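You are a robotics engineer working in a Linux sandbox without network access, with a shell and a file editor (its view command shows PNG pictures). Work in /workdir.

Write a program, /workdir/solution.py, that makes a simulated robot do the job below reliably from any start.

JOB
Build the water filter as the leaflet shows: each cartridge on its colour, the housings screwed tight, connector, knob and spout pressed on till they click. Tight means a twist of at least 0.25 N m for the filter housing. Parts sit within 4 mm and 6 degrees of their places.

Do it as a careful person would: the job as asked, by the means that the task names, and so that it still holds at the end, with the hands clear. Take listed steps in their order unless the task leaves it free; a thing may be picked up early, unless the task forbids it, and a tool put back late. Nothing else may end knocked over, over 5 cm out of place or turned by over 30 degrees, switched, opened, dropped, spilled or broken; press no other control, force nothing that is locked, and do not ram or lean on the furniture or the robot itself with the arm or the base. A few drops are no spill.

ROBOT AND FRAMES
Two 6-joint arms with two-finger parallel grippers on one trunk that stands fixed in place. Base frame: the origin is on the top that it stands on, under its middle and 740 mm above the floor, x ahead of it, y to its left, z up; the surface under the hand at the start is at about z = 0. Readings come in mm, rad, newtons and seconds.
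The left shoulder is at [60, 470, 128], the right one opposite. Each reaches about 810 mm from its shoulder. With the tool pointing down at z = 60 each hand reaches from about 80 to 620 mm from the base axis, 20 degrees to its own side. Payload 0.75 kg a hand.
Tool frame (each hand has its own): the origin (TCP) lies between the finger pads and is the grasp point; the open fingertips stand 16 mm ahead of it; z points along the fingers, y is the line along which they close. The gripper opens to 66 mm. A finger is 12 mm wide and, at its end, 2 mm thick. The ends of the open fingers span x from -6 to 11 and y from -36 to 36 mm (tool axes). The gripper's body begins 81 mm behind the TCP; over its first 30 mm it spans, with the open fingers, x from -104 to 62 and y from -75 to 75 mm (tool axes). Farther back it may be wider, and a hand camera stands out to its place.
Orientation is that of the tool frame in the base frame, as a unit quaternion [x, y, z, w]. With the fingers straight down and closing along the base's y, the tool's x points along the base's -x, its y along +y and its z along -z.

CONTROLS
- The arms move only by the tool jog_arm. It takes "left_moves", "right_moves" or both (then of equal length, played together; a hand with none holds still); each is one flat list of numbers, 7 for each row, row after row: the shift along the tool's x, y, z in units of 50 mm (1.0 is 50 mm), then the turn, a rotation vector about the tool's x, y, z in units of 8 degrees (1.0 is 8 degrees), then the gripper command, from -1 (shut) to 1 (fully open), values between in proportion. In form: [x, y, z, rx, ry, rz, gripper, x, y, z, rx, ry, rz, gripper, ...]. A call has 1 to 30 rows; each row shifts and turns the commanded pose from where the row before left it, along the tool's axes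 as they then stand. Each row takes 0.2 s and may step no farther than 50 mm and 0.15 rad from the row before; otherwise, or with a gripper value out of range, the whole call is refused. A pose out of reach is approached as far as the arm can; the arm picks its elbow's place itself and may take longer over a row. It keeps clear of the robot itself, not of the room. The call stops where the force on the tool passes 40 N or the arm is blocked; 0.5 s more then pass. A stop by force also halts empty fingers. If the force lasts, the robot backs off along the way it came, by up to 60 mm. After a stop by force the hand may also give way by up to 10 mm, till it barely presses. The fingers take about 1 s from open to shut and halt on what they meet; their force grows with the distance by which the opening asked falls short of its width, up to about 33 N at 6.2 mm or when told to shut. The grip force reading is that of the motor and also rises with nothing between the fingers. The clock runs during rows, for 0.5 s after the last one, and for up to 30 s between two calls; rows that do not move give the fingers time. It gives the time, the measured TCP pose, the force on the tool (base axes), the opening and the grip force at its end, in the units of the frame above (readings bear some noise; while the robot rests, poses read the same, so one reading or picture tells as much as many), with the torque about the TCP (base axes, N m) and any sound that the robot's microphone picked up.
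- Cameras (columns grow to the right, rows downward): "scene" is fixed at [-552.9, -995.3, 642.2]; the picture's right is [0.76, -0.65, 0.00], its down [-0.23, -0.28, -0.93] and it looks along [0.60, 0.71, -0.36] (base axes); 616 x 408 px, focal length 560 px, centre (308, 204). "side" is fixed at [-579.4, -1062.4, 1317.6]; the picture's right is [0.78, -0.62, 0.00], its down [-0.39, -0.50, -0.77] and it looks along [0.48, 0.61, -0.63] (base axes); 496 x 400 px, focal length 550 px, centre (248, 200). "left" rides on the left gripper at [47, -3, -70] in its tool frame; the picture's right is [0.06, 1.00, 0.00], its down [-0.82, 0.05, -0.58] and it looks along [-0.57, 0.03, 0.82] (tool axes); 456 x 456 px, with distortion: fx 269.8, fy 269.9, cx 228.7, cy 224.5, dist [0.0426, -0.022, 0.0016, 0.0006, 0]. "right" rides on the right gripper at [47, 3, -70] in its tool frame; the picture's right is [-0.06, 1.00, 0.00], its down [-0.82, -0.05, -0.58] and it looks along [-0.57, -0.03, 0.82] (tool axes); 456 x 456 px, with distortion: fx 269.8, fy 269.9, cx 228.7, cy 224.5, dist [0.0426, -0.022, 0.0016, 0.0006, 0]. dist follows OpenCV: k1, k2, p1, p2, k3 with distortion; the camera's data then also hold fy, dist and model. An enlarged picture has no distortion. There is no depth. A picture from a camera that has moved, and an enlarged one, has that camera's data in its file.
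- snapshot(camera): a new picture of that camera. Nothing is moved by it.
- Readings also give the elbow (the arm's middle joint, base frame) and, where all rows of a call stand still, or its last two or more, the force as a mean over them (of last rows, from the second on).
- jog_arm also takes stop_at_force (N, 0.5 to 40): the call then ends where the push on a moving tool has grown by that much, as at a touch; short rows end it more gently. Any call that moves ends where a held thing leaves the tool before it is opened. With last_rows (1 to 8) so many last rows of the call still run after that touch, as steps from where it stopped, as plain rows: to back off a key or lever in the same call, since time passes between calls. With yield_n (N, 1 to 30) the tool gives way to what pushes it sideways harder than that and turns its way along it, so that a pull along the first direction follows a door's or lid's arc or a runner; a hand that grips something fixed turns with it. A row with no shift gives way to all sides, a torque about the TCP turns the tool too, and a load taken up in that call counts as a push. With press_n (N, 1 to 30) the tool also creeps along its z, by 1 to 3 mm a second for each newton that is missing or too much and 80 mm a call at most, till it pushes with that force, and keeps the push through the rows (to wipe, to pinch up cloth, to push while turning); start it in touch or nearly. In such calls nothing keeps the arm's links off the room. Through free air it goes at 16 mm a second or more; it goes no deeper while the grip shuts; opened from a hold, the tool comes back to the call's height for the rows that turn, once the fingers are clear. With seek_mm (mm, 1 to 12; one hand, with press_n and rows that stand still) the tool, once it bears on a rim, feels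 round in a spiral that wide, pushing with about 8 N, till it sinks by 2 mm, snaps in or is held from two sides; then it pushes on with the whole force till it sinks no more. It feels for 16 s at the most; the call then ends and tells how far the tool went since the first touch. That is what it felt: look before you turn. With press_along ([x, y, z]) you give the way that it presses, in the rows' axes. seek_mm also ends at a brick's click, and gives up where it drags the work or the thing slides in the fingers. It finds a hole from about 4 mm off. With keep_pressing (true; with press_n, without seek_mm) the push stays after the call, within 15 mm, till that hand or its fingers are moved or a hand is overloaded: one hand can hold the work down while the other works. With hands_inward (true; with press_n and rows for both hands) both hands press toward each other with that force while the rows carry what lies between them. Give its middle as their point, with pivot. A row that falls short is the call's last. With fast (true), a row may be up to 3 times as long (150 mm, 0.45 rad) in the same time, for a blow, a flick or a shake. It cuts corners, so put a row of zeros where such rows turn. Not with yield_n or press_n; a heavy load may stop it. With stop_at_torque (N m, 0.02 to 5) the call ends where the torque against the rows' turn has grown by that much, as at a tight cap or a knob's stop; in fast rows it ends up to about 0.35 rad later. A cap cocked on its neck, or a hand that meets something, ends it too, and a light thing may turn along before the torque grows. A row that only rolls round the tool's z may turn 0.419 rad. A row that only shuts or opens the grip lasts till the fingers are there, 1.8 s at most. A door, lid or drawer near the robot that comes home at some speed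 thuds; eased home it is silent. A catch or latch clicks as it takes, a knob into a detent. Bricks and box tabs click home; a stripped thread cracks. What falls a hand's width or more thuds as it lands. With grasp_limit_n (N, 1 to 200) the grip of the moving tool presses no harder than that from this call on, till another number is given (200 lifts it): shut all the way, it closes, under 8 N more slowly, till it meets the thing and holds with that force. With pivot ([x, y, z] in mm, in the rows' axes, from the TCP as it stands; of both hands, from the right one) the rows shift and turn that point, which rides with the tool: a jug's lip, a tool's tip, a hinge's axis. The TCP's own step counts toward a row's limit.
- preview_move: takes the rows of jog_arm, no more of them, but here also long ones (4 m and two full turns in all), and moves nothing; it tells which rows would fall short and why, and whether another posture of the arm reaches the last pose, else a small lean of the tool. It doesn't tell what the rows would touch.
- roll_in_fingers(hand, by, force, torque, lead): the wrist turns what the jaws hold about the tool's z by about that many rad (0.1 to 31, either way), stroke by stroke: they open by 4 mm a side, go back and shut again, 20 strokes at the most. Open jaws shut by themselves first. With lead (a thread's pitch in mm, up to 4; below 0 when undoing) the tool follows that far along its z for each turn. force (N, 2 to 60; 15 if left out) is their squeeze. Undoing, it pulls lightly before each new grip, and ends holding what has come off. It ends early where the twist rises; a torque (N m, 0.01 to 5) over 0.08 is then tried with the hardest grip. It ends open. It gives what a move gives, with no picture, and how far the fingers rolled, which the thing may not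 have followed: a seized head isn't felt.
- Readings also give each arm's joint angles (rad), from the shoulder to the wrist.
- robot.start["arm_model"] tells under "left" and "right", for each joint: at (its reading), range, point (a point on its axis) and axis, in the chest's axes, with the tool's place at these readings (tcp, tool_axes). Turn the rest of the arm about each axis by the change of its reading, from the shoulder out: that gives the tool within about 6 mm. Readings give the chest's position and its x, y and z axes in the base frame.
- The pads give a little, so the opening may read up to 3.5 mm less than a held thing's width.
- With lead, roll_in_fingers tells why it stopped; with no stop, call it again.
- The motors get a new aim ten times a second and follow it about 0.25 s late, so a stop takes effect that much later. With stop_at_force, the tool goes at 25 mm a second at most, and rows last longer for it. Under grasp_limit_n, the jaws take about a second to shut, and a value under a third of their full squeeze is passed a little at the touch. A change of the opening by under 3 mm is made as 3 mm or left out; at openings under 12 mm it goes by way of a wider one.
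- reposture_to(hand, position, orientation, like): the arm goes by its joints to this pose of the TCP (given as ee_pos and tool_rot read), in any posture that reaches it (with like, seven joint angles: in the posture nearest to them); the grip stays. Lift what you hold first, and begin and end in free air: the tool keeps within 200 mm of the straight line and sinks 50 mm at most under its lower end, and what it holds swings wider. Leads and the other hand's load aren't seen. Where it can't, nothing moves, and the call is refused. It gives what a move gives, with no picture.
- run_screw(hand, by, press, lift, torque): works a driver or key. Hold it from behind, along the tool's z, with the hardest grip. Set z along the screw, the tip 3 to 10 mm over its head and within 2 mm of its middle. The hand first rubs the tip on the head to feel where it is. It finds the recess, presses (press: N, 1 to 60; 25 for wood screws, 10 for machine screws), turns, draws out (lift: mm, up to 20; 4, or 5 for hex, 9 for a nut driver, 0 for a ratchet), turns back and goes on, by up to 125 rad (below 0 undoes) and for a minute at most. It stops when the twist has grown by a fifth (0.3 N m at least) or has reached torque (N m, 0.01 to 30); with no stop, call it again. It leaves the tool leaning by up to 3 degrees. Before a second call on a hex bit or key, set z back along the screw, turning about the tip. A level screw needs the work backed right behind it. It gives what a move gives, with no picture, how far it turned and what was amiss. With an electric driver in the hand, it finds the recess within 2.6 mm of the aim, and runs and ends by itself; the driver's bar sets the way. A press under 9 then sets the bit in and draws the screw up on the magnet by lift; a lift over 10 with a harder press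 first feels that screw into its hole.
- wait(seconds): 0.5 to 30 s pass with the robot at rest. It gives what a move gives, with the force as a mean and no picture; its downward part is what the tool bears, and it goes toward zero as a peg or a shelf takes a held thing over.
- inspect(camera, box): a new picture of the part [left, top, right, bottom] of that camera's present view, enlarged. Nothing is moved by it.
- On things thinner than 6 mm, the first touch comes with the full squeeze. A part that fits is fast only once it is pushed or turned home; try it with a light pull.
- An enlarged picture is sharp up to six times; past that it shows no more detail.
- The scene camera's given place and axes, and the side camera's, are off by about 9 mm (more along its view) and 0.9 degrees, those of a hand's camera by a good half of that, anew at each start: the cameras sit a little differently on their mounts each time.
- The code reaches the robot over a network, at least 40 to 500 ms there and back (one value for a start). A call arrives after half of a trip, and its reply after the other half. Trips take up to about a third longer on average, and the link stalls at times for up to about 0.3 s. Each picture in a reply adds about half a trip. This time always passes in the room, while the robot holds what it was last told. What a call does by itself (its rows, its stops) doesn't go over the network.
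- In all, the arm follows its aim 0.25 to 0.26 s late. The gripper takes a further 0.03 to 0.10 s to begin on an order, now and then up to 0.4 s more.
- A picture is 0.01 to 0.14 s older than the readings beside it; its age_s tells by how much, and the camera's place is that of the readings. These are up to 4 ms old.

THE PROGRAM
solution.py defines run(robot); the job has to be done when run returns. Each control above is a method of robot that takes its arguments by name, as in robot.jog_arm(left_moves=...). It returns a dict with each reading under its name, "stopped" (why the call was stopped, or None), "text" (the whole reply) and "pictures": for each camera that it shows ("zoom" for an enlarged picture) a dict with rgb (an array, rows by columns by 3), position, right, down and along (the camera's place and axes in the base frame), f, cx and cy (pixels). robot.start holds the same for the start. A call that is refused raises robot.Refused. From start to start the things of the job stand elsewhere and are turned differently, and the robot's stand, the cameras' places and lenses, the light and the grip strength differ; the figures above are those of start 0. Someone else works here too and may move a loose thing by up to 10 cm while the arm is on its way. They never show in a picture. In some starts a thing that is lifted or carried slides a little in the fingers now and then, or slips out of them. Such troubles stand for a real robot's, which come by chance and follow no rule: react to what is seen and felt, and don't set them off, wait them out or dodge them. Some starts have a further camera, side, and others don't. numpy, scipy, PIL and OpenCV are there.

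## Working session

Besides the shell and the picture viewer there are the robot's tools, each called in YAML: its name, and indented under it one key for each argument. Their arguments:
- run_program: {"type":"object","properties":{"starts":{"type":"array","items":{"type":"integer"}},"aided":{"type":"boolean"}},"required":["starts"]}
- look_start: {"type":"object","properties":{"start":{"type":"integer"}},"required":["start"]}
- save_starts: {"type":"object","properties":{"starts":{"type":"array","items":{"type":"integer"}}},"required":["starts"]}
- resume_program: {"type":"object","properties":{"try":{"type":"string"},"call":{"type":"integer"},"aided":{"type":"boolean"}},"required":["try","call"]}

Start 0 reads:
t: 0.0
left_ee_pos: [293.9, 397.6, 277.0]
left_tool_rot: [0.0, 1.0, 0.003, -0.006]
left_wrist_force: [0.6, -0.1, -0.5]
left_wrist_torque: [-0.03, 0.03, 0.02]
left_gripper_width: 65.9
left_gripper_force: 0.1
left_joint angles: [0.302, -0.356, 0.0, 1.77, -0.002, 1.74, 0.3]
left_elbow: [12.9, 483.8, 430.0]
right_ee_pos: [395.5, -469.7, 203.3]
right_tool_rot: [-0.003, 1.0, -0.001, -0.007]
right_wrist_force: [-0.2, -0.3, 0.3]
right_wrist_torque: [0.01, -0.01, 0.03]
right_gripper_width: 65.9
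right_gripper_force: 0.0
right_joint angles: [0.002, -0.066, 0.0, 1.731, -0.002, 1.491, -0.003]
right_elbow: [100.0, -470.0, 431.0]
chest position: [0.1, 0.0, 128.0]
chest axes: [[1.0, 0.0, 0.0], [0.0, 1.0, 0.0], [0.0, 0.0, 1.0]]
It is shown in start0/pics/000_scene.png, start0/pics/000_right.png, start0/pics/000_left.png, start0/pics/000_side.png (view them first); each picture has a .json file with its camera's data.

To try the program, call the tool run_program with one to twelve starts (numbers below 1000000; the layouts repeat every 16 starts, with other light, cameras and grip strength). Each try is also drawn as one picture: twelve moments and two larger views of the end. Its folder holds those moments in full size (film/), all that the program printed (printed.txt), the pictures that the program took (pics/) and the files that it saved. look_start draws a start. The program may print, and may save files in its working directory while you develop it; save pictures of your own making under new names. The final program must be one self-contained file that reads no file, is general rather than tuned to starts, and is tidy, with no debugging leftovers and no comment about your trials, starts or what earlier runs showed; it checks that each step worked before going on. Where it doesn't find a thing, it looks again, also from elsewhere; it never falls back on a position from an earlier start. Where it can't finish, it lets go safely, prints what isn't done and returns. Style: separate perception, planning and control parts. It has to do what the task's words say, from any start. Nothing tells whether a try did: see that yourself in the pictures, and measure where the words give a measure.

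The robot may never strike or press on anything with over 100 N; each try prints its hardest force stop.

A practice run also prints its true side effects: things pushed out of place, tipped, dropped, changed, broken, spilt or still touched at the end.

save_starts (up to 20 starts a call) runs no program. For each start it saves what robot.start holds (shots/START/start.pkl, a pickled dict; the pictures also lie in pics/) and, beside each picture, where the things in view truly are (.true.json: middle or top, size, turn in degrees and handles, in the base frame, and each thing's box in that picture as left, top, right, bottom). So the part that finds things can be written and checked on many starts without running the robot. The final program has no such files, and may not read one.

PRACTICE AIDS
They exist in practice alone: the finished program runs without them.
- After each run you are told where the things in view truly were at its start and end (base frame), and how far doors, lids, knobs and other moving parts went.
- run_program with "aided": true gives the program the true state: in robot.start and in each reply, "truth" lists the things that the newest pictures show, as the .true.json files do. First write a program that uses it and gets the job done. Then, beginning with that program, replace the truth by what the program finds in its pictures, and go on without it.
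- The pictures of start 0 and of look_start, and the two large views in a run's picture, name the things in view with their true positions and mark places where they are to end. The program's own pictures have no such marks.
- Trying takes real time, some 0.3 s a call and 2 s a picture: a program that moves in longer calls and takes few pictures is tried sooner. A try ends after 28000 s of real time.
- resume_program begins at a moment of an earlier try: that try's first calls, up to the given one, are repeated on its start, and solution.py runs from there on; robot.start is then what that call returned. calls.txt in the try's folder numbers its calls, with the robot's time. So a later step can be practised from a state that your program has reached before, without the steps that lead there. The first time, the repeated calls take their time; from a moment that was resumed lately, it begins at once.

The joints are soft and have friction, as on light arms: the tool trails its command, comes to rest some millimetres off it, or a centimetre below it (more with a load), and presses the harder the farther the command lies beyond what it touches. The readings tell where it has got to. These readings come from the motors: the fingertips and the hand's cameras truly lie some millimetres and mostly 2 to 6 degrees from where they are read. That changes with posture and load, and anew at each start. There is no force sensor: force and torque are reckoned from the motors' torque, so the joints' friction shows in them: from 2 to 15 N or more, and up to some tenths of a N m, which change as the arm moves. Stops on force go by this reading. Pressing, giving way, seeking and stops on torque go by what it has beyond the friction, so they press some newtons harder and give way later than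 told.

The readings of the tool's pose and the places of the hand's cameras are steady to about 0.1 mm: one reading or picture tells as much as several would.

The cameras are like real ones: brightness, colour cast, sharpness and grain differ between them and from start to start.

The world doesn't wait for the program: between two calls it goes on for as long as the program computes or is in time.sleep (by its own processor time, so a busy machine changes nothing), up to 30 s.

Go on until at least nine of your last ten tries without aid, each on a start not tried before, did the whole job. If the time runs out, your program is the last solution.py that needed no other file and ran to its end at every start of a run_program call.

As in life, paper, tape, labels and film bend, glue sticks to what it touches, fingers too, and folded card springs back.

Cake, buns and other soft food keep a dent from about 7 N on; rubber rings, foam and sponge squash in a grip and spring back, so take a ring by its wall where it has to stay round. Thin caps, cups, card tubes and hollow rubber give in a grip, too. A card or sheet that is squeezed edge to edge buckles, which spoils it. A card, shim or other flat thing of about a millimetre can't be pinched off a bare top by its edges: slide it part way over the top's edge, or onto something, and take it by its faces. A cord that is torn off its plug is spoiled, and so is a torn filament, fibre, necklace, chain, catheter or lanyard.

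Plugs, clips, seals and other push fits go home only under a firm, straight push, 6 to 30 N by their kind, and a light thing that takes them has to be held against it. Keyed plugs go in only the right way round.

```bash
cd /workdir; ls -laR . | head -50; cat start0/pics/*.json | head -150; nproc; free -g; python3 -c "import cv2, scipy, numpy; print(cv2.__version__, scipy.__version__, numpy.__version__)"
```

```text
.:
total 16
drwxr-xr-x  4 agent agent 4096 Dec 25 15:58 .
drwxr-xr-x 22 root  root  4096 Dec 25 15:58 ..
drwxr-xr-x  2 agent agent 4096 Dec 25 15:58 pics
drwxr-xr-x  3 agent agent 4096 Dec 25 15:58 start0

./pics:
total 8
drwxr-xr-x 2 agent agent 4096 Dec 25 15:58 .
drwxr-xr-x 4 agent agent 4096 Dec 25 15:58 ..

./start0:
total 12
drwxr-xr-x 3 agent agent 4096 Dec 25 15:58 .
drwxr-xr-x 4 agent agent 4096 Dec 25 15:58 ..
drwxr-xr-x 2 agent agent 4096 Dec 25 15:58 pics

./start0/pics:
total 1240
drwxr-xr-x 2 agent agent   4096 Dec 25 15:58 .
drwxr-xr-x 3 agent agent   4096 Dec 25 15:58 ..
-rw-r--r-- 1 agent agent    271 Jan  1  1970 000_left.json
-rw-r--r-- 1 agent agent 287067 Jan  1  1970 000_left.png
-rw-r--r-- 1 agent agent    274 Jan  1  1970 000_right.json
-rw-r--r-- 1 agent agent 210475 Jan  1  1970 000_right.png
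-rw-r--r-- 1 agent agent    194 Jan  1  1970 000_scene.json
-rw-r--r-- 1 agent agent 394430 Jan  1  1970 000_scene.png
-rw-r--r-- 1 agent agent    198 Jan  1  1970 000_side.json
-rw-r--r-- 1 agent agent 343224 Jan  1  1970 000_side.png
{"position": [247.2, 394.4, 347.9], "right": [-0.0585, 0.9982, 0.0065], "down": [0.8229, 0.0445, 0.5665], "along": [0.5653, 0.0385, -0.824], "f": 269.8, "cx": 228.7, "cy": 224.5, "fy": 269.9, "dist": [0.0426, -0.022, 0.0016, 0.0006, 0], "model": "radial", "age_s": 0.023}{"position": [349.1, -466.9, 273.5], "right": [0.055, 0.9985, -0.0022], "down": [0.8238, -0.0442, 0.5651], "along": [0.5641, -0.0329, -0.8251], "f": 269.8, "cx": 228.7, "cy": 224.5, "fy": 269.9, "dist": [0.0426, -0.022, 0.0016, 0.0006, 0], "model": "radial", "age_s": 0.036}{"position": [-552.9, -995.3, 642.2], "right": [0.7638, -0.6454, 0.0], "down": [-0.2324, -0.275, -0.9329], "along": [0.6021, 0.7126, -0.36], "f": 560.5, "cx": 308.0, "cy": 204.0, "age_s": 0.045}{"position": [-579.4, -1062.4, 1317.6], "right": [0.7829, -0.6222, 0.0], "down": [-0.3947, -0.4966, -0.7731], "along": [0.481, 0.6052, -0.6343], "f": 549.5, "cx": 248.0, "cy": 200.0, "age_s": 0.037}2
               total        used        free      shared  buff/cache   available
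Mem:               3           0           3           0           0           3
Swap:              0           0           0
4.12.0 1.16.1 2.3.5
```

View /workdir/start0/pics/000_scene.png

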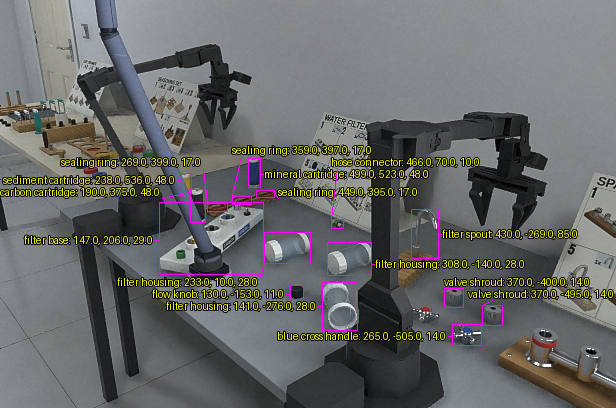

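View /workdir/start0/pics/000_right.png

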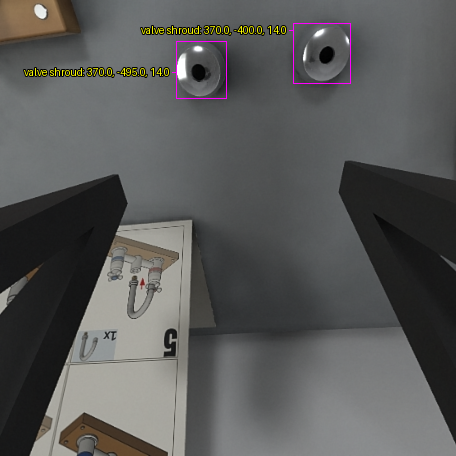

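View /workdir/start0/pics/000_left.png

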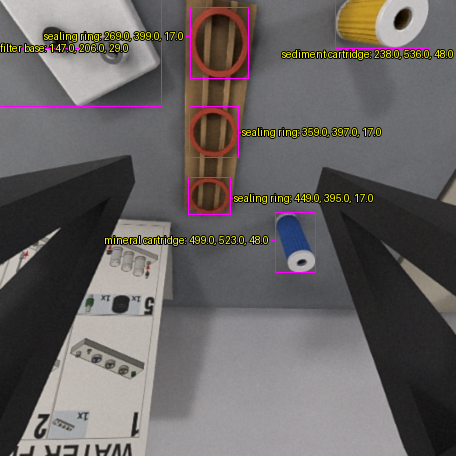

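View /workdir/start0/pics/000_side.png

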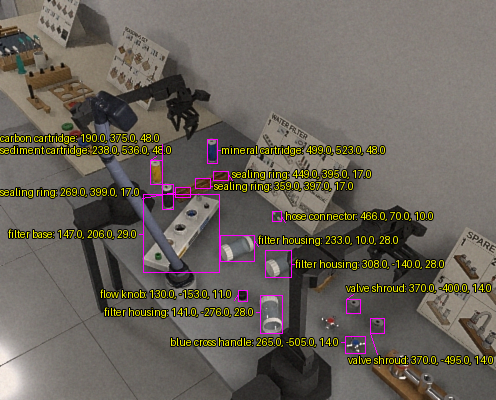

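save_starts:
  starts: [0,1,2,3,4,5,6,7,8,9,10,11,12,13,14,15]

```text
shots/0: start.pkl, pics/000_scene.true.json, pics/000_right.true.json, pics/000_left.true.json, pics/000_side.true.json
shots/1: start.pkl, pics/000_scene.true.json, pics/000_right.true.json, pics/000_left.true.json, pics/000_side.true.json
shots/2: start.pkl, pics/000_scene.true.json, pics/000_right.true.json, pics/000_left.true.json, pics/000_side.true.json
shots/3: start.pkl, pics/000_scene.true.json, pics/000_right.true.json, pics/000_left.true.json, pics/000_side.true.json
shots/4: start.pkl, pics/000_scene.true.json, pics/000_right.true.json, pics/000_left.true.json, pics/000_side.true.json
shots/5: start.pkl, pics/000_scene.true.json, pics/000_right.true.json, pics/000_left.true.json, pics/000_side.true.json
shots/6: start.pkl, pics/000_scene.true.json, pics/000_right.true.json, pics/000_left.true.json, pics/000_side.true.json
shots/7: start.pkl, pics/000_scene.true.json, pics/000_right.true.json, pics/000_left.true.json, pics/000_side.true.json
shots/8: start.pkl, pics/000_scene.true.json, pics/000_right.true.json, pics/000_left.true.json, pics/000_side.true.json
shots/9: start.pkl, pics/000_scene.true.json, pics/000_right.true.json, pics/000_left.true.json, pics/000_side.true.json
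shots/10: start.pkl, pics/000_scene.true.json, pics/000_right.true.json, pics/000_left.true.json, pics/000_side.true.json
shots/11: start.pkl, pics/000_scene.true.json, pics/000_right.true.json, pics/000_left.true.json, pics/000_side.true.json
shots/12: start.pkl, pics/000_scene.true.json, pics/000_right.true.json, pics/000_left.true.json, pics/000_side.true.json
shots/13: start.pkl, pics/000_scene.true.json, pics/000_right.true.json, pics/000_left.true.json, pics/000_side.true.json
shots/14: start.pkl, pics/000_scene.true.json, pics/000_right.true.json, pics/000_left.true.json, pics/000_side.true.json
shots/15: start.pkl, pics/000_scene.true.json, pics/000_right.true.json, pics/000_left.true.json, pics/000_side.true.json
```

```bash
cd /workdir; ls -R shots | head -40; cat shots/0/pics/000_scene.true.json
```

```text
shots:
0
1
10
11
12
13
14
15
2
3
4
5
6
7
8
9

shots/0:
pics
start.pkl

shots/0/pics:
000_left.json
000_left.png
000_left.true.json
000_right.json
000_right.png
000_right.true.json
000_scene.json
000_scene.png
000_scene.true.json
000_side.json
000_side.png
000_side.true.json

shots/1:
pics
start.pkl

{"time_s": 0.0, "things": [{"name": "filter base", "centre": [147.0, 206.0, 29.0], "size": [380.0, 100.0, 58.0], "yaw": 28.0, "tilt": 0, "foot_top_z": [0.0, 58.0], "box": [159, 202, 263, 274]}, {"name": "sealing ring", "centre": [269.0, 399.0, 17.0], "size": [59.0, 59.0, 5.0], "yaw": -91.0, "tilt": 0, "foot_top_z": [14.0, 19.0], "box": [207, 203, 227, 211]}, {"name": "sediment cartridge", "centre": [238.0, 536.0, 48.0], "size": [36.0, 36.0, 95.0], "yaw": 106.0, "tilt": 0, "foot_top_z": [0.0, 95.0], "box": [181, 173, 191, 193]}, {"name": "sealing ring", "centre": [359.0, 397.0, 17.0], "size": [59.0, 59.0, 5.0], "yaw": -91.0, "tilt": 0, "foot_top_z": [14.0, 19.0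], "box": [232, 196, 251, 204]}, {"name": "carbon cartridge", "centre": [190.0, 375.0, 48.0], "size": [36.0, 36.0, 95.0], "yaw": -101.0, "tilt": 0, "foot_top_z": [0.0, 95.0], "box": [190, 189, 205, 222]}, {"name": "sealing ring", "centre": [449.0, 395.0, 17.0], "size": [59.0, 59.0, 5.0], "yaw": -91.0, "tilt": 0, "foot_top_z": [14.0, 19.0], "box": [256, 190, 274, 197]}, {"name": "mineral cartridge", "centre": [499.0, 523.0, 48.0], "size": [36.0, 36.0, 95.0], "yaw": 85.0, "tilt": 0, "foot_top_z": [0.0, 95.0], "box": [248, 158, 260, 187]}, {"name": "filter housing", "centre": [141.0, -276.0, 28.0], "size": [56.0, 56.0, 102.0], "yaw": 56.0, "tilt": 90, "foot_top_z": [0.0, 56.0], "box": [322, 282, 357, 330]}, {"name": "filter housing", "centre": [233.0, 10.0, 28.0], "size": [56.0, 56.0, 102.0], "yaw": 174.0, "tilt": 90, "foot_top_z": [0.0, 56.0], "box": [264, 232, 310, 263]}, {"name": "filter housing", "centre": [308.0, -140.0, 28.0], "size": [56.0, 56.0, 102.0], "yaw": 174.0, "tilt": 90, "foot_top_z": [0.0, 56.0], "box": [327, 242, 371, 275]}, {"name": "hose connector", "centre": [466.0, 70.0, 10.0], "size": [19.0, 19.0, 50.0], "yaw": 80.0, "tilt": 90, "foot_top_z": [0.0, 19.0], "box": [331, 219, 343, 228]}, {"name": "flow knob", "centre": [130.0, -153.0, 11.0], "size": [28.0, 28.0, 21.0], "yaw": -31.0, "tilt": 0, "foot_top_z": [0.0, 21.0], "box": [290, 285, 303, 299]}, {"name": "filter spout", "centre": [430.0, -269.0, 85.0], "size": [18.0, 85.0, 159.0], "yaw": -19.0, "tilt": 3, "foot_top_z": [4.0, 167.0], "box": [411, 209, 438, 258]}, {"name": "valve shroud", "centre": [370.0, -495.0, 14.0], "size": [39.0, 39.0, 27.0], "yaw": -90.0, "tilt": 0, "foot_top_z": [0.0, 27.0], "box": [482, 305, 502, 325]}, {"name": "valve shroud", "centre": [370.0, -400.0, 14.0], "size": [39.0, 39.0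, 27.0], "yaw": -90.0, "tilt": 0, "foot_top_z": [0.0, 27.0], "box": [444, 288, 463, 307]}, {"name": "blue cross handle", "centre": [265.0, -505.0, 14.0], "size": [57.0, 57.0, 27.0], "yaw": -30.0, "tilt": 0, "foot_top_z": [0.0, 27.0], "box": [452, 324, 481, 345]}]}
```

```bash
cd /workdir; cat > /tmp/a.py <<'E'
import pickle, json, glob
s=pickle.load(open('shots/0/start.pkl','rb'))
for k,v in s.items():
    if k=='pictures':
        for c,p in v.items(): print(c,{a:(b if a!='rgb' else b.shape) for a,b in p.items()})
    else: print(k,repr(v))
for i in range(16):
    th={}
    for f in glob.glob(f'shots/{i}/pics/*.true.json'):
        for t in json.load(open(f))['things']:
            th[(t['name'],tuple(t['centre']))]=t
    s=pickle.load(open(f'shots/{i}/start.pkl','rb'))
    print('--',i,list(s['pictures']), s['left_ee_pos'], s['right_ee_pos'])
    for k in sorted(th):
        t=th[k]; print('   ',t['name'],t['centre'],t['size'],t['yaw'],t['tilt'],{a:b for a,b in t.items() if a not in('name','centre','size','yaw','tilt','box','foot_top_z')})
E
python3 /tmp/a.py
```

```text
stopped None
text 't: 0.0\nleft_ee_pos: [293.9, 397.6, 277.0]\nleft_tool_rot: [0.0, 1.0, 0.003, -0.006]\nleft_wrist_force: [0.6, -0.1, -0.5]\nleft_wrist_torque: [-0.03, 0.03, 0.02]\nleft_gripper_width: 65.9\nleft_gripper_force: 0.1\nleft_joint angles: [0.302, -0.356, 0.0, 1.77, -0.002, 1.74, 0.3]\nleft_elbow: [12.9, 483.8, 430.0]\nright_ee_pos: [395.5, -469.7, 203.3]\nright_tool_rot: [-0.003, 1.0, -0.001, -0.007]\nright_wrist_force: [-0.2, -0.3, 0.3]\nright_wrist_torque: [0.01, -0.01, 0.03]\nright_gripper_width: 65.9\nright_gripper_force: 0.0\nright_joint angles: [0.002, -0.066, 0.0, 1.731, -0.002, 1.491, -0.003]\nright_elbow: [100.0, -470.0, 431.0]\nchest position: [0.1, 0.0, 128.0]\nchest axes: [[1.0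, 0.0, 0.0], [0.0, 1.0, 0.0], [0.0, 0.0, 1.0]]'
t 0.0
left_ee_pos [293.9, 397.6, 277.0]
left_tool_rot [0.0, 1.0, 0.003, -0.006]
left_wrist_force [0.6, -0.1, -0.5]
left_wrist_torque [-0.03, 0.03, 0.02]
left_gripper_width 65.9
left_gripper_force 0.1
left_joint angles [0.302, -0.356, 0.0, 1.77, -0.002, 1.74, 0.3]
left_elbow [12.9, 483.8, 430.0]
right_ee_pos [395.5, -469.7, 203.3]
right_tool_rot [-0.003, 1.0, -0.001, -0.007]
right_wrist_force [-0.2, -0.3, 0.3]
right_wrist_torque [0.01, -0.01, 0.03]
right_gripper_width 65.9
right_gripper_force 0.0
right_joint angles [0.002, -0.066, 0.0, 1.731, -0.002, 1.491, -0.003]
right_elbow [100.0, -470.0, 431.0]
chest position [0.1, 0.0, 128.0]
chest axes [[1.0, 0.0, 0.0], [0.0, 1.0, 0.0], [0.0, 0.0, 1.0]]
scene {'position': array([-552.9, -995.3,  642.2]), 'right': array([ 0.7638, -0.6454,  0.    ]), 'down': array([-0.2324, -0.275 , -0.9329]), 'along': array([ 0.6021,  0.7126, -0.36  ]), 'f': 560.5, 'cx': 308.0, 'cy': 204.0, 'age_s': 0.045, 'rgb': (408, 616, 3)}
right {'position': array([ 349.1, -466.9,  273.5]), 'right': array([ 0.055 ,  0.9985, -0.0022]), 'down': array([ 0.8238, -0.0442,  0.5651]), 'along': array([ 0.5641, -0.0329, -0.8251]), 'f': 269.8, 'cx': 228.7, 'cy': 224.5, 'fy': 269.9, 'dist': array([ 0.0426, -0.022 ,  0.0016,  0.0006,  0.    ]), 'model': 'radial', 'age_s': 0.036, 'rgb': (456, 456, 3)}
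left {'position': array([247.2, 394.4, 347.9]), 'right': array([-0.0585,  0.9982,  0.0065]), 'down': array([0.8229, 0.0445, 0.5665]), 'along': array([ 0.5653,  0.0385, -0.824 ]), 'f': 269.8, 'cx': 228.7, 'cy': 224.5, 'fy': 269.9, 'dist': array([ 0.0426, -0.022 ,  0.0016,  0.0006,  0.    ]), 'model': 'radial', 'age_s': 0.023, 'rgb': (456, 456, 3)}
side {'position': array([ -579.4, -1062.4,  1317.6]), 'right': array([ 0.7829, -0.6222,  0.    ]), 'down': array([-0.3947, -0.4966, -0.7731]), 'along': array([ 0.481 ,  0.6052, -0.6343]), 'f': 549.5, 'cx': 248.0, 'cy': 200.0, 'age_s': 0.037, 'rgb': (400, 496, 3)}
arm_model {'left': {'at': [0.30142, -0.35622, 0.0, 1.77064, -0.00157, 1.74097, 0.29967], 'range': [[-3.05433, 3.05433], [-1.81514, 1.22173], [0.0, 0.0], [0.03491, 3.10669], [-3.05433, 3.05433], [-1.8326, 2.19911], [-3.05433, 3.05433]], 'point': [[60.0, 470.0, -48.0], [60.0, 470.0, 0.0], [60.0, 470.0, 0.0], [13.4, 484.5, 302.0], [202.0, 425.8, 333.1], [296.4, 396.5, 348.7], [295.0, 397.1, 244.0]], 'axis': [[0.0, 0.0, -1.0], [0.2969, 0.9549, 0.0], [0.0, 0.0, 0.0], [0.2969, 0.9549, 0.0], [-0.9433, 0.2933, -0.1558], [0.2967, 0.955, 0.0015], [0.0126, -0.0055, 0.9999]], 'slides': [False, False, False, False, False, False, False], 'tcp': [293.9, 397.6, 149.0], 'tool_axes': [[-0.9999, 0.0007, 0.0118], [0.0007, 1.0, 0.0055], [-0.0118, 0.0055, -0.9999]]}, 'right': {'at': [0.00192, -0.06615, 0.0, 1.73119, -0.00209, 1.49103, -0.00401], 'range': [[-3.05433, 3.05433], [-1.81514, 1.22173], [0.0, 0.0], [0.03491, 3.10669], [-3.05433, 3.05433], [-1.8326, 2.19911], [-3.05433, 3.05433]], 'point': [[60.0, -470.0, -48.0], [60.0, -470.0, 0.0], [60.0, -470.0, 0.0], [99.6, -469.9, 303.3], [298.7, -469.5, 284.5], [398.2, -469.3, 275.1], [396.7, -469.6, 170.4]], 'axis': [[0.0, 0.0, 1.0], [-0.002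, 1.0, 0.0], [0.0, 0.0, 0.0], [-0.002, 1.0, 0.0], [0.9956, 0.0019, -0.0941], [-0.0021, 1.0, -0.002], [-0.0145, -0.0021, -0.9999]], 'slides': [False, False, False, False, False, False, False], 'tcp': [395.4, -469.8, 75.4], 'tool_axes': [[-0.9999, -0.0053, 0.0137], [-0.0054, 1.0, -0.002], [-0.0137, -0.0021, -0.9999]]}}
-- 0 ['scene', 'right', 'left', 'side'] [293.9, 397.6, 277.0] [395.5, -469.7, 203.3]
    blue cross handle [265.0, -505.0, 14.0] [57.0, 57.0, 27.0] -30.0 0 {}
    carbon cartridge [190.0, 375.0, 48.0] [36.0, 36.0, 95.0] -101.0 0 {}
    filter base [147.0, 206.0, 29.0] [380.0, 100.0, 58.0] 28.0 0 {}
    filter housing [141.0, -276.0, 28.0] [56.0, 56.0, 102.0] 56.0 90 {}
    filter housing [233.0, 10.0, 28.0] [56.0, 56.0, 102.0] 174.0 90 {}
    filter housing [308.0, -140.0, 28.0] [56.0, 56.0, 102.0] 174.0 90 {}
    filter spout [430.0, -269.0, 85.0] [18.0, 85.0, 159.0] -19.0 3 {}
    flow knob [130.0, -153.0, 11.0] [28.0, 28.0, 21.0] -31.0 0 {}
    hose connector [466.0, 70.0, 10.0] [19.0, 19.0, 50.0] 80.0 90 {}
    mineral cartridge [499.0, 523.0, 48.0] [36.0, 36.0, 95.0] 85.0 0 {}
    sealing ring [269.0, 399.0, 17.0] [59.0, 59.0, 5.0] -91.0 0 {}
    sealing ring [359.0, 397.0, 17.0] [59.0, 59.0, 5.0] -91.0 0 {}
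    sealing ring [449.0, 395.0, 17.0] [59.0, 59.0, 5.0] -91.0 0 {}
    sediment cartridge [238.0, 536.0, 48.0] [36.0, 36.0, 95.0] 106.0 0 {}
    valve shroud [370.0, -495.0, 14.0] [39.0, 39.0, 27.0] -90.0 0 {}
    valve shroud [370.0, -400.0, 14.0] [39.0, 39.0, 27.0] -90.0 0 {}
-- 1 ['scene', 'right', 'left', 'side'] [286.7, 26.9, 257.6] [340.6, -240.9, 230.6]
    carbon cartridge [199.0, 410.0, 48.0] [36.0, 36.0, 95.0] -20.0 0 {}
    filter base [295.0, -50.0, 29.0] [380.0, 100.0, 58.0] -90.0 0 {}
    filter housing [100.0, -170.0, 28.0] [56.0, 56.0, 102.0] 165.0 90 {}
    filter housing [411.0, -209.0, 28.0] [56.0, 56.0, 102.0] 127.0 90 {}
    filter housing [513.0, -409.0, 28.0] [56.0, 56.0, 102.0] -176.0 90 {}
    filter leaflet [589.0, 6.0, 133.0] [420.0, 193.0, 265.0] -90.0 0 {}
    filter spout [384.0, -392.0, 85.0] [18.0, 85.0, 159.0] -25.0 3 {}
    flow knob [155.0, -328.0, 11.0] [28.0, 28.0, 21.0] 45.0 0 {}
    hose connector [260.0, -320.0, 10.0] [19.0, 19.0, 50.0] 161.0 90 {}
    mineral cartridge [162.0, 17.0, 48.0] [36.0, 36.0, 95.0] 79.0 0 {}
    ribbed board [259.0, 264.0, 7.0] [70.0, 250.0, 14.0] -105.0 0 {}
    sealing ring [172.0, 287.0, 17.0] [59.0, 59.0, 5.0] -105.0 0 {}
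    sealing ring [259.0, 264.0, 17.0] [59.0, 59.0, 5.0] -105.0 0 {}
    sealing ring [345.0, 240.0, 17.0] [59.0, 59.0, 5.0] -105.0 0 {}
    sediment cartridge [437.0, 168.0, 48.0] [36.0, 36.0, 95.0] 62.0 0 {}
    spout holder [355.0, -363.0, 13.0] [70.0, 150.0, 25.0] -85.0 0 {}
-- 2 ['scene', 'right', 'left', 'side'] [338.2, 388.2, 269.2] [395.8, -469.4, 203.7]
    blue cross handle [265.0, -505.0, 14.0] [57.0, 57.0, 27.0] -30.0 0 {}
    carbon cartridge [136.0, 337.0, 48.0] [36.0, 36.0, 95.0] -63.0 0 {}
    filter base [305.0, 135.0, 29.0] [380.0, 100.0, 58.0] -91.0 0 {}
    filter housing [90.0, -292.0, 28.0] [56.0, 56.0, 102.0] -5.0 90 {}
    filter housing [252.0, -118.0, 28.0] [56.0, 56.0, 102.0] 179.0 90 {}
    filter housing [441.0, 132.0, 28.0] [56.0, 56.0, 102.0] 58.0 90 {}
    filter spout [356.0, -307.0, 85.0] [18.0, 85.0, 159.0] -37.0 3 {}
    flow knob [114.0, -72.0, 11.0] [28.0, 28.0, 21.0] -108.0 0 {}
    hose connector [456.0, -20.0, 10.0] [19.0, 19.0, 50.0] 131.0 90 {}
    mineral cartridge [295.0, 511.0, 48.0] [36.0, 36.0, 95.0] 149.0 0 {}
    sealing ring [254.0, 406.0, 17.0] [59.0, 59.0, 5.0] -91.0 0 {}
    sealing ring [344.0, 404.0, 17.0] [59.0, 59.0, 5.0] -91.0 0 {}
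    sealing ring [434.0, 403.0, 17.0] [59.0, 59.0, 5.0] -91.0 0 {}
    sediment cartridge [433.0, 301.0, 48.0] [36.0, 36.0, 95.0] 149.0 0 {}
    valve shroud [370.0, -495.0, 14.0] [39.0, 39.0, 27.0] -90.0 0 {}
    valve shroud [370.0, -400.0, 14.0] [39.0, 39.0, 27.0] -90.0 0 {}
-- 3 ['scene', 'right', 'left', 'side'] [298.4, 189.4, 250.1] [341.9, -85.2, 228.8]
    carbon cartridge [131.0, 250.0, 48.0] [36.0, 36.0, 95.0] 101.0 0 {}
    filter base [295.0, 50.0, 29.0] [380.0, 100.0, 58.0] -90.0 0 {}
    filter housing [233.0, -371.0, 28.0] [56.0, 56.0, 102.0] -117.0 90 {}
    filter housing [430.0, 106.0, 28.0] [56.0, 56.0, 102.0] 121.0 90 {}
    filter housing [446.0, -166.0, 28.0] [56.0, 56.0, 102.0] 78.0 90 {}
    filter leaflet [609.0, 50.0, 133.0] [420.0, 193.0, 265.0] -90.0 0 {}
    filter spout [504.0, -369.0, 85.0] [18.0, 85.0, 159.0] -41.0 3 {}
    flow knob [457.0, -64.0, 11.0] [28.0, 28.0, 21.0] -126.0 0 {}
    hose connector [209.0, -84.0, 10.0] [19.0, 19.0, 50.0] 137.0 90 {}
    mineral cartridge [446.0, 275.0, 48.0] [36.0, 36.0, 95.0] 49.0 0 {}
    ribbed board [274.0, 350.0, 7.0] [70.0, 250.0, 14.0] -93.0 0 {}
    sealing ring [184.0, 354.0, 17.0] [59.0, 59.0, 5.0] -93.0 0 {}
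    sealing ring [274.0, 350.0, 17.0] [59.0, 59.0, 5.0] -93.0 0 {}
    sealing ring [364.0, 345.0, 17.0] [59.0, 59.0, 5.0] -93.0 0 {}
    sediment cartridge [458.0, 473.0, 48.0] [36.0, 36.0, 95.0] 139.0 0 {}
    spout holder [483.0, -333.0, 13.0] [70.0, 150.0, 25.0] -101.0 0 {}
-- 4 ['scene', 'right', 'left', 'side'] [339.2, 98.3, 257.9] [301.9, -182.7, 254.9]
    carbon cartridge [373.0, 195.0, 48.0] [36.0, 36.0, 95.0] 48.0 0 {}
    filter base [229.0, 16.0, 29.0] [380.0, 100.0, 58.0] -92.0 0 {}
    filter housing [79.0, -208.0, 28.0] [56.0, 56.0, 102.0] 142.0 90 {}
    filter housing [227.0, -268.0, 28.0] [56.0, 56.0, 102.0] -24.0 90 {}
    filter housing [243.0, -390.0, 28.0] [56.0, 56.0, 102.0] 167.0 90 {}
    filter leaflet [559.0, -51.0, 133.0] [420.0, 193.0, 265.0] -92.0 0 {}
    filter spout [421.0, -422.0, 85.0] [18.0, 85.0, 159.0] -45.0 3 {}
    flow knob [325.0, -129.0, 11.0] [28.0, 28.0, 21.0] -109.0 0 {}
    hose connector [325.0, -49.0, 10.0] [19.0, 19.0, 50.0] -135.0 90 {}
    mineral cartridge [347.0, 105.0, 48.0] [36.0, 36.0, 95.0] 16.0 0 {}
    ribbed board [229.0, 296.0, 7.0] [70.0, 250.0, 14.0] -90.0 0 {}
    sealing ring [139.0, 297.0, 17.0] [59.0, 59.0, 5.0] -90.0 0 {}
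    sealing ring [229.0, 296.0, 17.0] [59.0, 59.0, 5.0] -90.0 0 {}
    sealing ring [319.0, 296.0, 17.0] [59.0, 59.0, 5.0] -90.0 0 {}
    sediment cartridge [285.0, 429.0, 48.0] [36.0, 36.0, 95.0] -148.0 0 {}
    spout holder [403.0, -385.0, 13.0] [70.0, 150.0, 25.0] -105.0 0 {}
-- 5 ['scene', 'right', 'left', 'side'] [361.7, 293.4, 257.9] [287.5, -33.8, 273.9]
    carbon cartridge [460.0, 81.0, 48.0] [36.0, 36.0, 95.0] 82.0 0 {}
    filter base [238.0, 85.0, 29.0] [380.0, 100.0, 58.0] 48.0 0 {}
    filter housing [190.0, -168.0, 28.0] [56.0, 56.0, 102.0] -96.0 90 {}
    filter housing [247.0, -386.0, 28.0] [56.0, 56.0, 102.0] -150.0 90 {}
    filter housing [384.0, -185.0, 28.0] [56.0, 56.0, 102.0] 20.0 90 {}
    filter leaflet [611.0, 48.0, 133.0] [420.0, 193.0, 265.0] -91.0 0 {}
    filter spout [322.0, -324.0, 85.0] [18.0, 85.0, 159.0] -30.0 3 {}
    flow knob [468.0, -380.0, 11.0] [28.0, 28.0, 21.0] -42.0 0 {}
    hose connector [460.0, -311.0, 10.0] [19.0, 19.0, 50.0] -59.0 90 {}
    mineral cartridge [148.0, 316.0, 48.0] [36.0, 36.0, 95.0] 38.0 0 {}
    ribbed board [351.0, 328.0, 7.0] [70.0, 250.0, 14.0] -98.0 0 {}
    sealing ring [261.0, 341.0, 17.0] [59.0, 59.0, 5.0] -98.0 0 {}
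    sealing ring [351.0, 328.0, 17.0] [59.0, 59.0, 5.0] -98.0 0 {}
    sealing ring [440.0, 316.0, 17.0] [59.0, 59.0, 5.0] -98.0 0 {}
    sediment cartridge [210.0, 469.0, 48.0] [36.0, 36.0, 95.0] 15.0 0 {}
    spout holder [295.0, -292.0, 13.0] [70.0, 150.0, 25.0] -89.0 0 {}
-- 6 ['scene', 'right', 'left', 'side'] [310.6, 167.5, 230.3] [335.8, -107.7, 229.5]
    carbon cartridge [306.0, 398.0, 48.0] [36.0, 36.0, 95.0] -52.0 0 {}
    filter base [312.0, 49.0, 29.0] [380.0, 100.0, 58.0] -94.0 0 {}
    filter housing [106.0, -252.0, 28.0] [56.0, 56.0, 102.0] -17.0 90 {}
    filter housing [141.0, -47.0, 28.0] [56.0, 56.0, 102.0] -105.0 90 {}
    filter housing [428.0, -298.0, 28.0] [56.0, 56.0, 102.0] 29.0 90 {}
    filter leaflet [606.0, 91.0, 133.0] [420.0, 193.0, 265.0] -89.0 0 {}
    filter spout [319.0, -308.0, 85.0] [18.0, 85.0, 159.0] -35.0 3 {}
    flow knob [431.0, 37.0, 11.0] [28.0, 28.0, 21.0] 101.0 0 {}
    hose connector [353.0, -232.0, 10.0] [19.0, 19.0, 50.0] 2.0 90 {}
    mineral cartridge [374.0, 435.0, 48.0] [36.0, 36.0, 95.0] 59.0 0 {}
    ribbed board [359.0, 299.0, 7.0] [70.0, 250.0, 14.0] -90.0 0 {}
    sealing ring [269.0, 300.0, 17.0] [59.0, 59.0, 5.0] -90.0 0 {}
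    sealing ring [359.0, 299.0, 17.0] [59.0, 59.0, 5.0] -90.0 0 {}
    sealing ring [449.0, 298.0, 17.0] [59.0, 59.0, 5.0] -90.0 0 {}
    sediment cartridge [180.0, 370.0, 48.0] [36.0, 36.0, 95.0] -119.0 0 {}
    spout holder [295.0, -274.0, 13.0] [70.0, 150.0, 25.0] -95.0 0 {}
-- 7 ['scene', 'right', 'left', 'side'] [301.1, 185.6, 288.3] [284.1, -50.8, 253.7]
    carbon cartridge [325.0, 453.0, 48.0] [36.0, 36.0, 95.0] -66.0 0 {}
    filter base [277.0, 73.0, 29.0] [380.0, 100.0, 58.0] -91.0 0 {}
    filter housing [385.0, 61.0, 28.0] [56.0, 56.0, 102.0] -81.0 90 {}
    filter housing [392.0, -128.0, 28.0] [56.0, 56.0, 102.0] 56.0 90 {}
    filter housing [529.0, -133.0, 28.0] [56.0, 56.0, 102.0] 171.0 90 {}
    filter leaflet [579.0, 163.0, 133.0] [420.0, 193.0, 265.0] -92.0 0 {}
    filter spout [379.0, -327.0, 85.0] [18.0, 85.0, 159.0] -34.0 3 {}
    flow knob [191.0, -323.0, 11.0] [28.0, 28.0, 21.0] 2.0 0 {}
    hose connector [372.0, -202.0, 10.0] [19.0, 19.0, 50.0] 150.0 90 {}
    mineral cartridge [239.0, 400.0, 48.0] [36.0, 36.0, 95.0] -166.0 0 {}
    ribbed board [309.0, 323.0, 7.0] [70.0, 250.0, 14.0] -88.0 0 {}
    sealing ring [219.0, 319.0, 17.0] [59.0, 59.0, 5.0] -88.0 0 {}
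    sealing ring [309.0, 323.0, 17.0] [59.0, 59.0, 5.0] -88.0 0 {}
    sealing ring [399.0, 326.0, 17.0] [59.0, 59.0, 5.0] -88.0 0 {}
    sediment cartridge [426.0, 185.0, 48.0] [36.0, 36.0, 95.0] -62.0 0 {}
    spout holder [354.0, -294.0, 13.0] [70.0, 150.0, 25.0] -93.0 0 {}
-- 8 ['scene', 'right', 'left', 'side'] [343.3, 80.1, 251.6] [314.2, -160.1, 230.2]
    carbon cartridge [334.0, 339.0, 48.0] [36.0, 36.0, 95.0] -42.0 0 {}
    filter base [275.0, -35.0, 29.0] [380.0, 100.0, 58.0] -90.0 0 {}
    filter housing [230.0, -432.0, 28.0] [56.0, 56.0, 102.0] 90.0 90 {}
    filter housing [428.0, -73.0, 28.0] [56.0, 56.0, 102.0] 154.0 90 {}
    filter housing [431.0, -211.0, 28.0] [56.0, 56.0, 102.0] 156.0 90 {}
    filter leaflet [613.0, -38.0, 133.0] [420.0, 193.0, 265.0] -91.0 0 {}
    filter spout [478.0, -480.0, 85.0] [18.0, 85.0, 159.0] -57.0 3 {}
    flow knob [123.0, -238.0, 11.0] [28.0, 28.0, 21.0] -83.0 0 {}
    hose connector [186.0, -201.0, 10.0] [19.0, 19.0, 50.0] -97.0 90 {}
    mineral cartridge [462.0, 37.0, 48.0] [36.0, 36.0, 95.0] 52.0 0 {}
    ribbed board [404.0, 232.0, 7.0] [70.0, 250.0, 14.0] -92.0 0 {}
    sealing ring [315.0, 235.0, 17.0] [59.0, 59.0, 5.0] -92.0 0 {}
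    sealing ring [404.0, 232.0, 17.0] [59.0, 59.0, 5.0] -92.0 0 {}
    sealing ring [494.0, 230.0, 17.0] [59.0, 59.0, 5.0] -92.0 0 {}
    sediment cartridge [369.0, 24.0, 48.0] [36.0, 36.0, 95.0] -137.0 0 {}
    spout holder [468.0, -440.0, 13.0] [70.0, 150.0, 25.0] -116.0 0 {}
-- 9 ['scene', 'right', 'left', 'side'] [311.8, 166.4, 274.8] [344.4, -74.8, 228.5]
    carbon cartridge [418.0, 423.0, 48.0] [36.0, 36.0, 95.0] 58.0 0 {}
    filter base [211.0, 67.0, 29.0] [380.0, 100.0, 58.0] -121.0 0 {}
    filter housing [164.0, -336.0, 28.0] [56.0, 56.0, 102.0] 130.0 90 {}
    filter housing [201.0, -201.0, 28.0] [56.0, 56.0, 102.0] 132.0 90 {}
    filter housing [387.0, -414.0, 28.0] [56.0, 56.0, 102.0] 156.0 90 {}
    filter leaflet [594.0, 25.0, 133.0] [420.0, 193.0, 265.0] -88.0 0 {}
    filter spout [384.0, -317.0, 85.0] [18.0, 85.0, 159.0] -22.0 3 {}
    flow knob [444.0, -29.0, 11.0] [28.0, 28.0, 21.0] -30.0 0 {}
    hose connector [491.0, -270.0, 10.0] [19.0, 19.0, 50.0] 76.0 90 {}
    mineral cartridge [293.0, 453.0, 48.0] [36.0, 36.0, 95.0] -151.0 0 {}
    ribbed board [316.0, 332.0, 7.0] [70.0, 250.0, 14.0] -85.0 0 {}
    sealing ring [226.0, 325.0, 17.0] [59.0, 59.0, 5.0] -85.0 0 {}
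    sealing ring [316.0, 332.0, 17.0] [59.0, 59.0, 5.0] -85.0 0 {}
    sealing ring [406.0, 340.0, 17.0] [59.0, 59.0, 5.0] -85.0 0 {}
    sediment cartridge [528.0, 416.0, 48.0] [36.0, 36.0, 95.0] -67.0 0 {}
    spout holder [353.0, -290.0, 13.0] [70.0, 150.0, 25.0] -82.0 0 {}
-- 10 ['scene', 'right', 'left', 'side'] [299.6, 291.8, 342.9] [348.0, -56.7, 228.4]
    carbon cartridge [586.0, 433.0, 48.0] [36.0, 36.0, 95.0] -3.0 0 {}
    filter base [283.0, 106.0, 29.0] [380.0, 100.0, 58.0] -85.0 0 {}
    filter housing [274.0, -211.0, 28.0] [56.0, 56.0, 102.0] 100.0 90 {}
    filter housing [447.0, 68.0, 28.0] [56.0, 56.0, 102.0] 100.0 90 {}
    filter housing [450.0, -45.0, 28.0] [56.0, 56.0, 102.0] -145.0 90 {}
    filter leaflet [609.0, 100.0, 133.0] [420.0, 193.0, 265.0] -90.0 0 {}
    filter spout [491.0, -248.0, 85.0] [18.0, 85.0, 159.0] -24.0 3 {}
    flow knob [87.0, -191.0, 11.0] [28.0, 28.0, 21.0] 26.0 0 {}
    hose connector [178.0, -82.0, 10.0] [19.0, 19.0, 50.0] 112.0 90 {}
    mineral cartridge [66.0, 217.0, 48.0] [36.0, 36.0, 95.0] -164.0 0 {}
    ribbed board [341.0, 356.0, 7.0] [70.0, 250.0, 14.0] -92.0 0 {}
    sealing ring [251.0, 359.0, 17.0] [59.0, 59.0, 5.0] -92.0 0 {}
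    sealing ring [341.0, 356.0, 17.0] [59.0, 59.0, 5.0] -92.0 0 {}
    sealing ring [431.0, 353.0, 17.0] [59.0, 59.0, 5.0] -92.0 0 {}
    sediment cartridge [306.0, 529.0, 48.0] [36.0, 36.0, 95.0] 147.0 0 {}
    spout holder [461.0, -219.0, 13.0] [70.0, 150.0, 25.0] -84.0 0 {}
-- 11 ['scene', 'right', 'left', 'side'] [362.7, 352.4, 307.0] [288.5, -10.1, 228.1]
    carbon cartridge [243.0, 506.0, 48.0] [36.0, 36.0, 95.0] -24.0 0 {}
    filter base [372.0, 157.0, 29.0] [380.0, 100.0, 58.0] 80.0 0 {}
    filter housing [207.0, -228.0, 28.0] [56.0, 56.0, 102.0] -13.0 90 {}
    filter housing [209.0, -90.0, 28.0] [56.0, 56.0, 102.0] 122.0 90 {}
    filter housing [332.0, -118.0, 28.0] [56.0, 56.0, 102.0] 147.0 90 {}
    filter leaflet [605.0, 143.0, 133.0] [420.0, 193.0, 265.0] -90.0 0 {}
    filter spout [404.0, -296.0, 85.0] [18.0, 85.0, 159.0] -33.0 3 {}
    flow knob [177.0, 118.0, 11.0] [28.0, 28.0, 21.0] 31.0 0 {}
    hose connector [137.0, -266.0, 10.0] [19.0, 19.0, 50.0] -141.0 90 {}
    mineral cartridge [171.0, 609.0, 48.0] [36.0, 36.0, 95.0] -3.0 0 {}
    ribbed board [321.0, 414.0, 7.0] [70.0, 250.0, 14.0] -94.0 0 {}
    sealing ring [231.0, 420.0, 17.0] [59.0, 59.0, 5.0] -94.0 0 {}
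    sealing ring [321.0, 414.0, 17.0] [59.0, 59.0, 5.0] -94.0 0 {}
    sealing ring [411.0, 407.0, 17.0] [59.0, 59.0, 5.0] -94.0 0 {}
    sediment cartridge [524.0, 461.0, 48.0] [36.0, 36.0, 95.0] -3.0 0 {}
    spout holder [378.0, -263.0, 13.0] [70.0, 150.0, 25.0] -93.0 0 {}
-- 12 ['scene', 'right', 'left', 'side'] [319.5, 456.5, 346.3] [395.3, -469.7, 203.4]
    carbon cartridge [195.0, 539.0, 48.0] [36.0, 36.0, 95.0] -59.0 0 {}
    filter base [127.0, 200.0, 29.0] [380.0, 100.0, 58.0] 23.0 0 {}
    filter housing [201.0, -14.0, 51.0] [56.0, 56.0, 102.0] -76.0 0 {}
    filter housing [393.0, 116.0, 28.0] [56.0, 56.0, 102.0] -176.0 90 {}
    filter housing [517.0, -124.0, 28.0] [56.0, 56.0, 102.0] 83.0 90 {}
    filter spout [355.0, -88.0, 85.0] [18.0, 85.0, 159.0] -41.0 3 {}
    flow knob [92.0, 29.0, 11.0] [28.0, 28.0, 21.0] 36.0 0 {}
    hose connector [160.0, -58.0, 10.0] [19.0, 19.0, 50.0] 21.0 90 {}
    mineral cartridge [182.0, 399.0, 48.0] [36.0, 36.0, 95.0] 154.0 0 {}
    red cross handle [215.0, -355.0, 14.0] [57.0, 57.0, 27.0] -70.0 0 {}
    sealing ring [279.0, 456.0, 17.0] [59.0, 59.0, 5.0] -92.0 0 {}
    sealing ring [369.0, 453.0, 17.0] [59.0, 59.0, 5.0] -92.0 0 {}
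    sealing ring [459.0, 449.0, 17.0] [59.0, 59.0, 5.0] -92.0 0 {}
    sediment cartridge [444.0, 588.0, 48.0] [36.0, 36.0, 95.0] 143.0 0 {}
    valve shroud [320.0, -445.0, 14.0] [39.0, 39.0, 27.0] -90.0 0 {}
    valve shroud [320.0, -350.0, 14.0] [39.0, 39.0, 27.0] -90.0 0 {}
-- 13 ['scene', 'right', 'left', 'side'] [345.9, 234.6, 262.8] [339.8, -95.1, 228.7]
    carbon cartridge [246.0, 420.0, 48.0] [36.0, 36.0, 95.0] -170.0 0 {}
    filter base [278.0, -19.0, 29.0] [380.0, 100.0, 58.0] -87.0 0 {}
    filter housing [105.0, -306.0, 28.0] [56.0, 56.0, 102.0] 20.0 90 {}
    filter housing [116.0, -138.0, 28.0] [56.0, 56.0, 102.0] 179.0 90 {}
    filter housing [468.0, -291.0, 28.0] [56.0, 56.0, 102.0] -134.0 90 {}
    filter leaflet [559.0, 42.0, 133.0] [420.0, 193.0, 265.0] -91.0 0 {}
    filter spout [327.0, -325.0, 85.0] [18.0, 85.0, 159.0] -19.0 3 {}
    flow knob [232.0, -443.0, 11.0] [28.0, 28.0, 21.0] 103.0 0 {}
    hose connector [380.0, -94.0, 10.0] [19.0, 19.0, 50.0] -149.0 90 {}
    mineral cartridge [167.0, 377.0, 48.0] [36.0, 36.0, 95.0] 96.0 0 {}
    ribbed board [248.0, 244.0, 7.0] [70.0, 250.0, 14.0] -96.0 0 {}
    sealing ring [159.0, 254.0, 17.0] [59.0, 59.0, 5.0] -96.0 0 {}
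    sealing ring [248.0, 244.0, 17.0] [59.0, 59.0, 5.0] -96.0 0 {}
    sealing ring [338.0, 234.0, 17.0] [59.0, 59.0, 5.0] -96.0 0 {}
    sediment cartridge [397.0, 448.0, 48.0] [36.0, 36.0, 95.0] -103.0 0 {}
    spout holder [295.0, -299.0, 13.0] [70.0, 150.0, 25.0] -79.0 0 {}
-- 14 ['scene', 'right', 'left', 'side'] [312.5, 163.9, 230.2] [327.8, -130.6, 229.4]
    carbon cartridge [474.0, 366.0, 48.0] [36.0, 36.0, 95.0] -19.0 0 {}
    filter base [153.0, -58.0, 29.0] [380.0, 100.0, 58.0] 96.0 0 {}
    filter housing [311.0, -256.0, 28.0] [56.0, 56.0, 102.0] -76.0 90 {}
    filter housing [335.0, -38.0, 28.0] [56.0, 56.0, 102.0] 144.0 90 {}
    filter housing [430.0, -130.0, 28.0] [56.0, 56.0, 102.0] -7.0 90 {}
    filter leaflet [609.0, -39.0, 133.0] [420.0, 193.0, 265.0] -88.0 0 {}
    filter spout [478.0, -469.0, 85.0] [18.0, 85.0, 159.0] -11.0 3 {}
    flow knob [387.0, -212.0, 11.0] [28.0, 28.0, 21.0] 87.0 0 {}
    hose connector [401.0, -398.0, 10.0] [19.0, 19.0, 50.0] -110.0 90 {}
    mineral cartridge [312.0, 415.0, 48.0] [36.0, 36.0, 95.0] 107.0 0 {}
    ribbed board [252.0, 252.0, 7.0] [70.0, 250.0, 14.0] -72.0 0 {}
    sealing ring [166.0, 224.0, 17.0] [59.0, 59.0, 5.0] -72.0 0 {}
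    sealing ring [252.0, 252.0, 17.0] [59.0, 59.0, 5.0] -72.0 0 {}
    sealing ring [337.0, 280.0, 17.0] [59.0, 59.0, 5.0] -72.0 0 {}
    sediment cartridge [363.0, 104.0, 48.0] [36.0, 36.0, 95.0] -2.0 0 {}
    spout holder [443.0, -448.0, 13.0] [70.0, 150.0, 25.0] -71.0 0 {}
-- 15 ['scene', 'right', 'left', 'side'] [311.6, 165.6, 229.8] [333.0, -116.7, 228.9]
    carbon cartridge [545.0, 422.0, 48.0] [36.0, 36.0, 95.0] 83.0 0 {}
    filter base [183.0, 61.0, 29.0] [380.0, 100.0, 58.0] 92.0 0 {}
    filter housing [53.0, -208.0, 28.0] [56.0, 56.0, 102.0] -158.0 90 {}
    filter housing [96.0, -317.0, 28.0] [56.0, 56.0, 102.0] -19.0 90 {}
    filter housing [273.0, -271.0, 28.0] [56.0, 56.0, 102.0] -36.0 90 {}
    filter leaflet [602.0, 128.0, 133.0] [420.0, 193.0, 265.0] -92.0 0 {}
    filter spout [422.0, -285.0, 85.0] [18.0, 85.0, 159.0] -39.0 3 {}
    flow knob [331.0, -115.0, 11.0] [28.0, 28.0, 21.0] 158.0 0 {}
    hose connector [495.0, -215.0, 10.0] [19.0, 19.0, 50.0] 145.0 90 {}
    mineral cartridge [379.0, 127.0, 48.0] [36.0, 36.0, 95.0] 124.0 0 {}
    ribbed board [283.0, 350.0, 7.0] [70.0, 250.0, 14.0] -100.0 0 {}
    sealing ring [195.0, 366.0, 17.0] [59.0, 59.0, 5.0] -100.0 0 {}
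    sealing ring [283.0, 350.0, 17.0] [59.0, 59.0, 5.0] -100.0 0 {}
    sealing ring [372.0, 334.0, 17.0] [59.0, 59.0, 5.0] -100.0 0 {}
    sediment cartridge [343.0, 201.0, 48.0] [36.0, 36.0, 95.0] -149.0 0 {}
    spout holder [400.0, -249.0, 13.0] [70.0, 150.0, 25.0] -99.0 0 {}
```

```bash
cd /workdir; cat > /tmp/a.py <<'E'
from PIL import Image
for cam in ['scene','side']:
  for g in range(4):
    ims=[Image.open(f'shots/{i}/pics/000_{cam}.png') for i in range(4*g,4*g+4)]
    w,h=ims[0].size
    M=Image.new('RGB',(2*w,2*h))
    for k,im in enumerate(ims): M.paste(im,((k%2)*w,(k//2)*h))
    M.save(f'/tmp/m_{cam}{g}.png')
E
python3 /tmp/a.py
```

```text
(no output)
```

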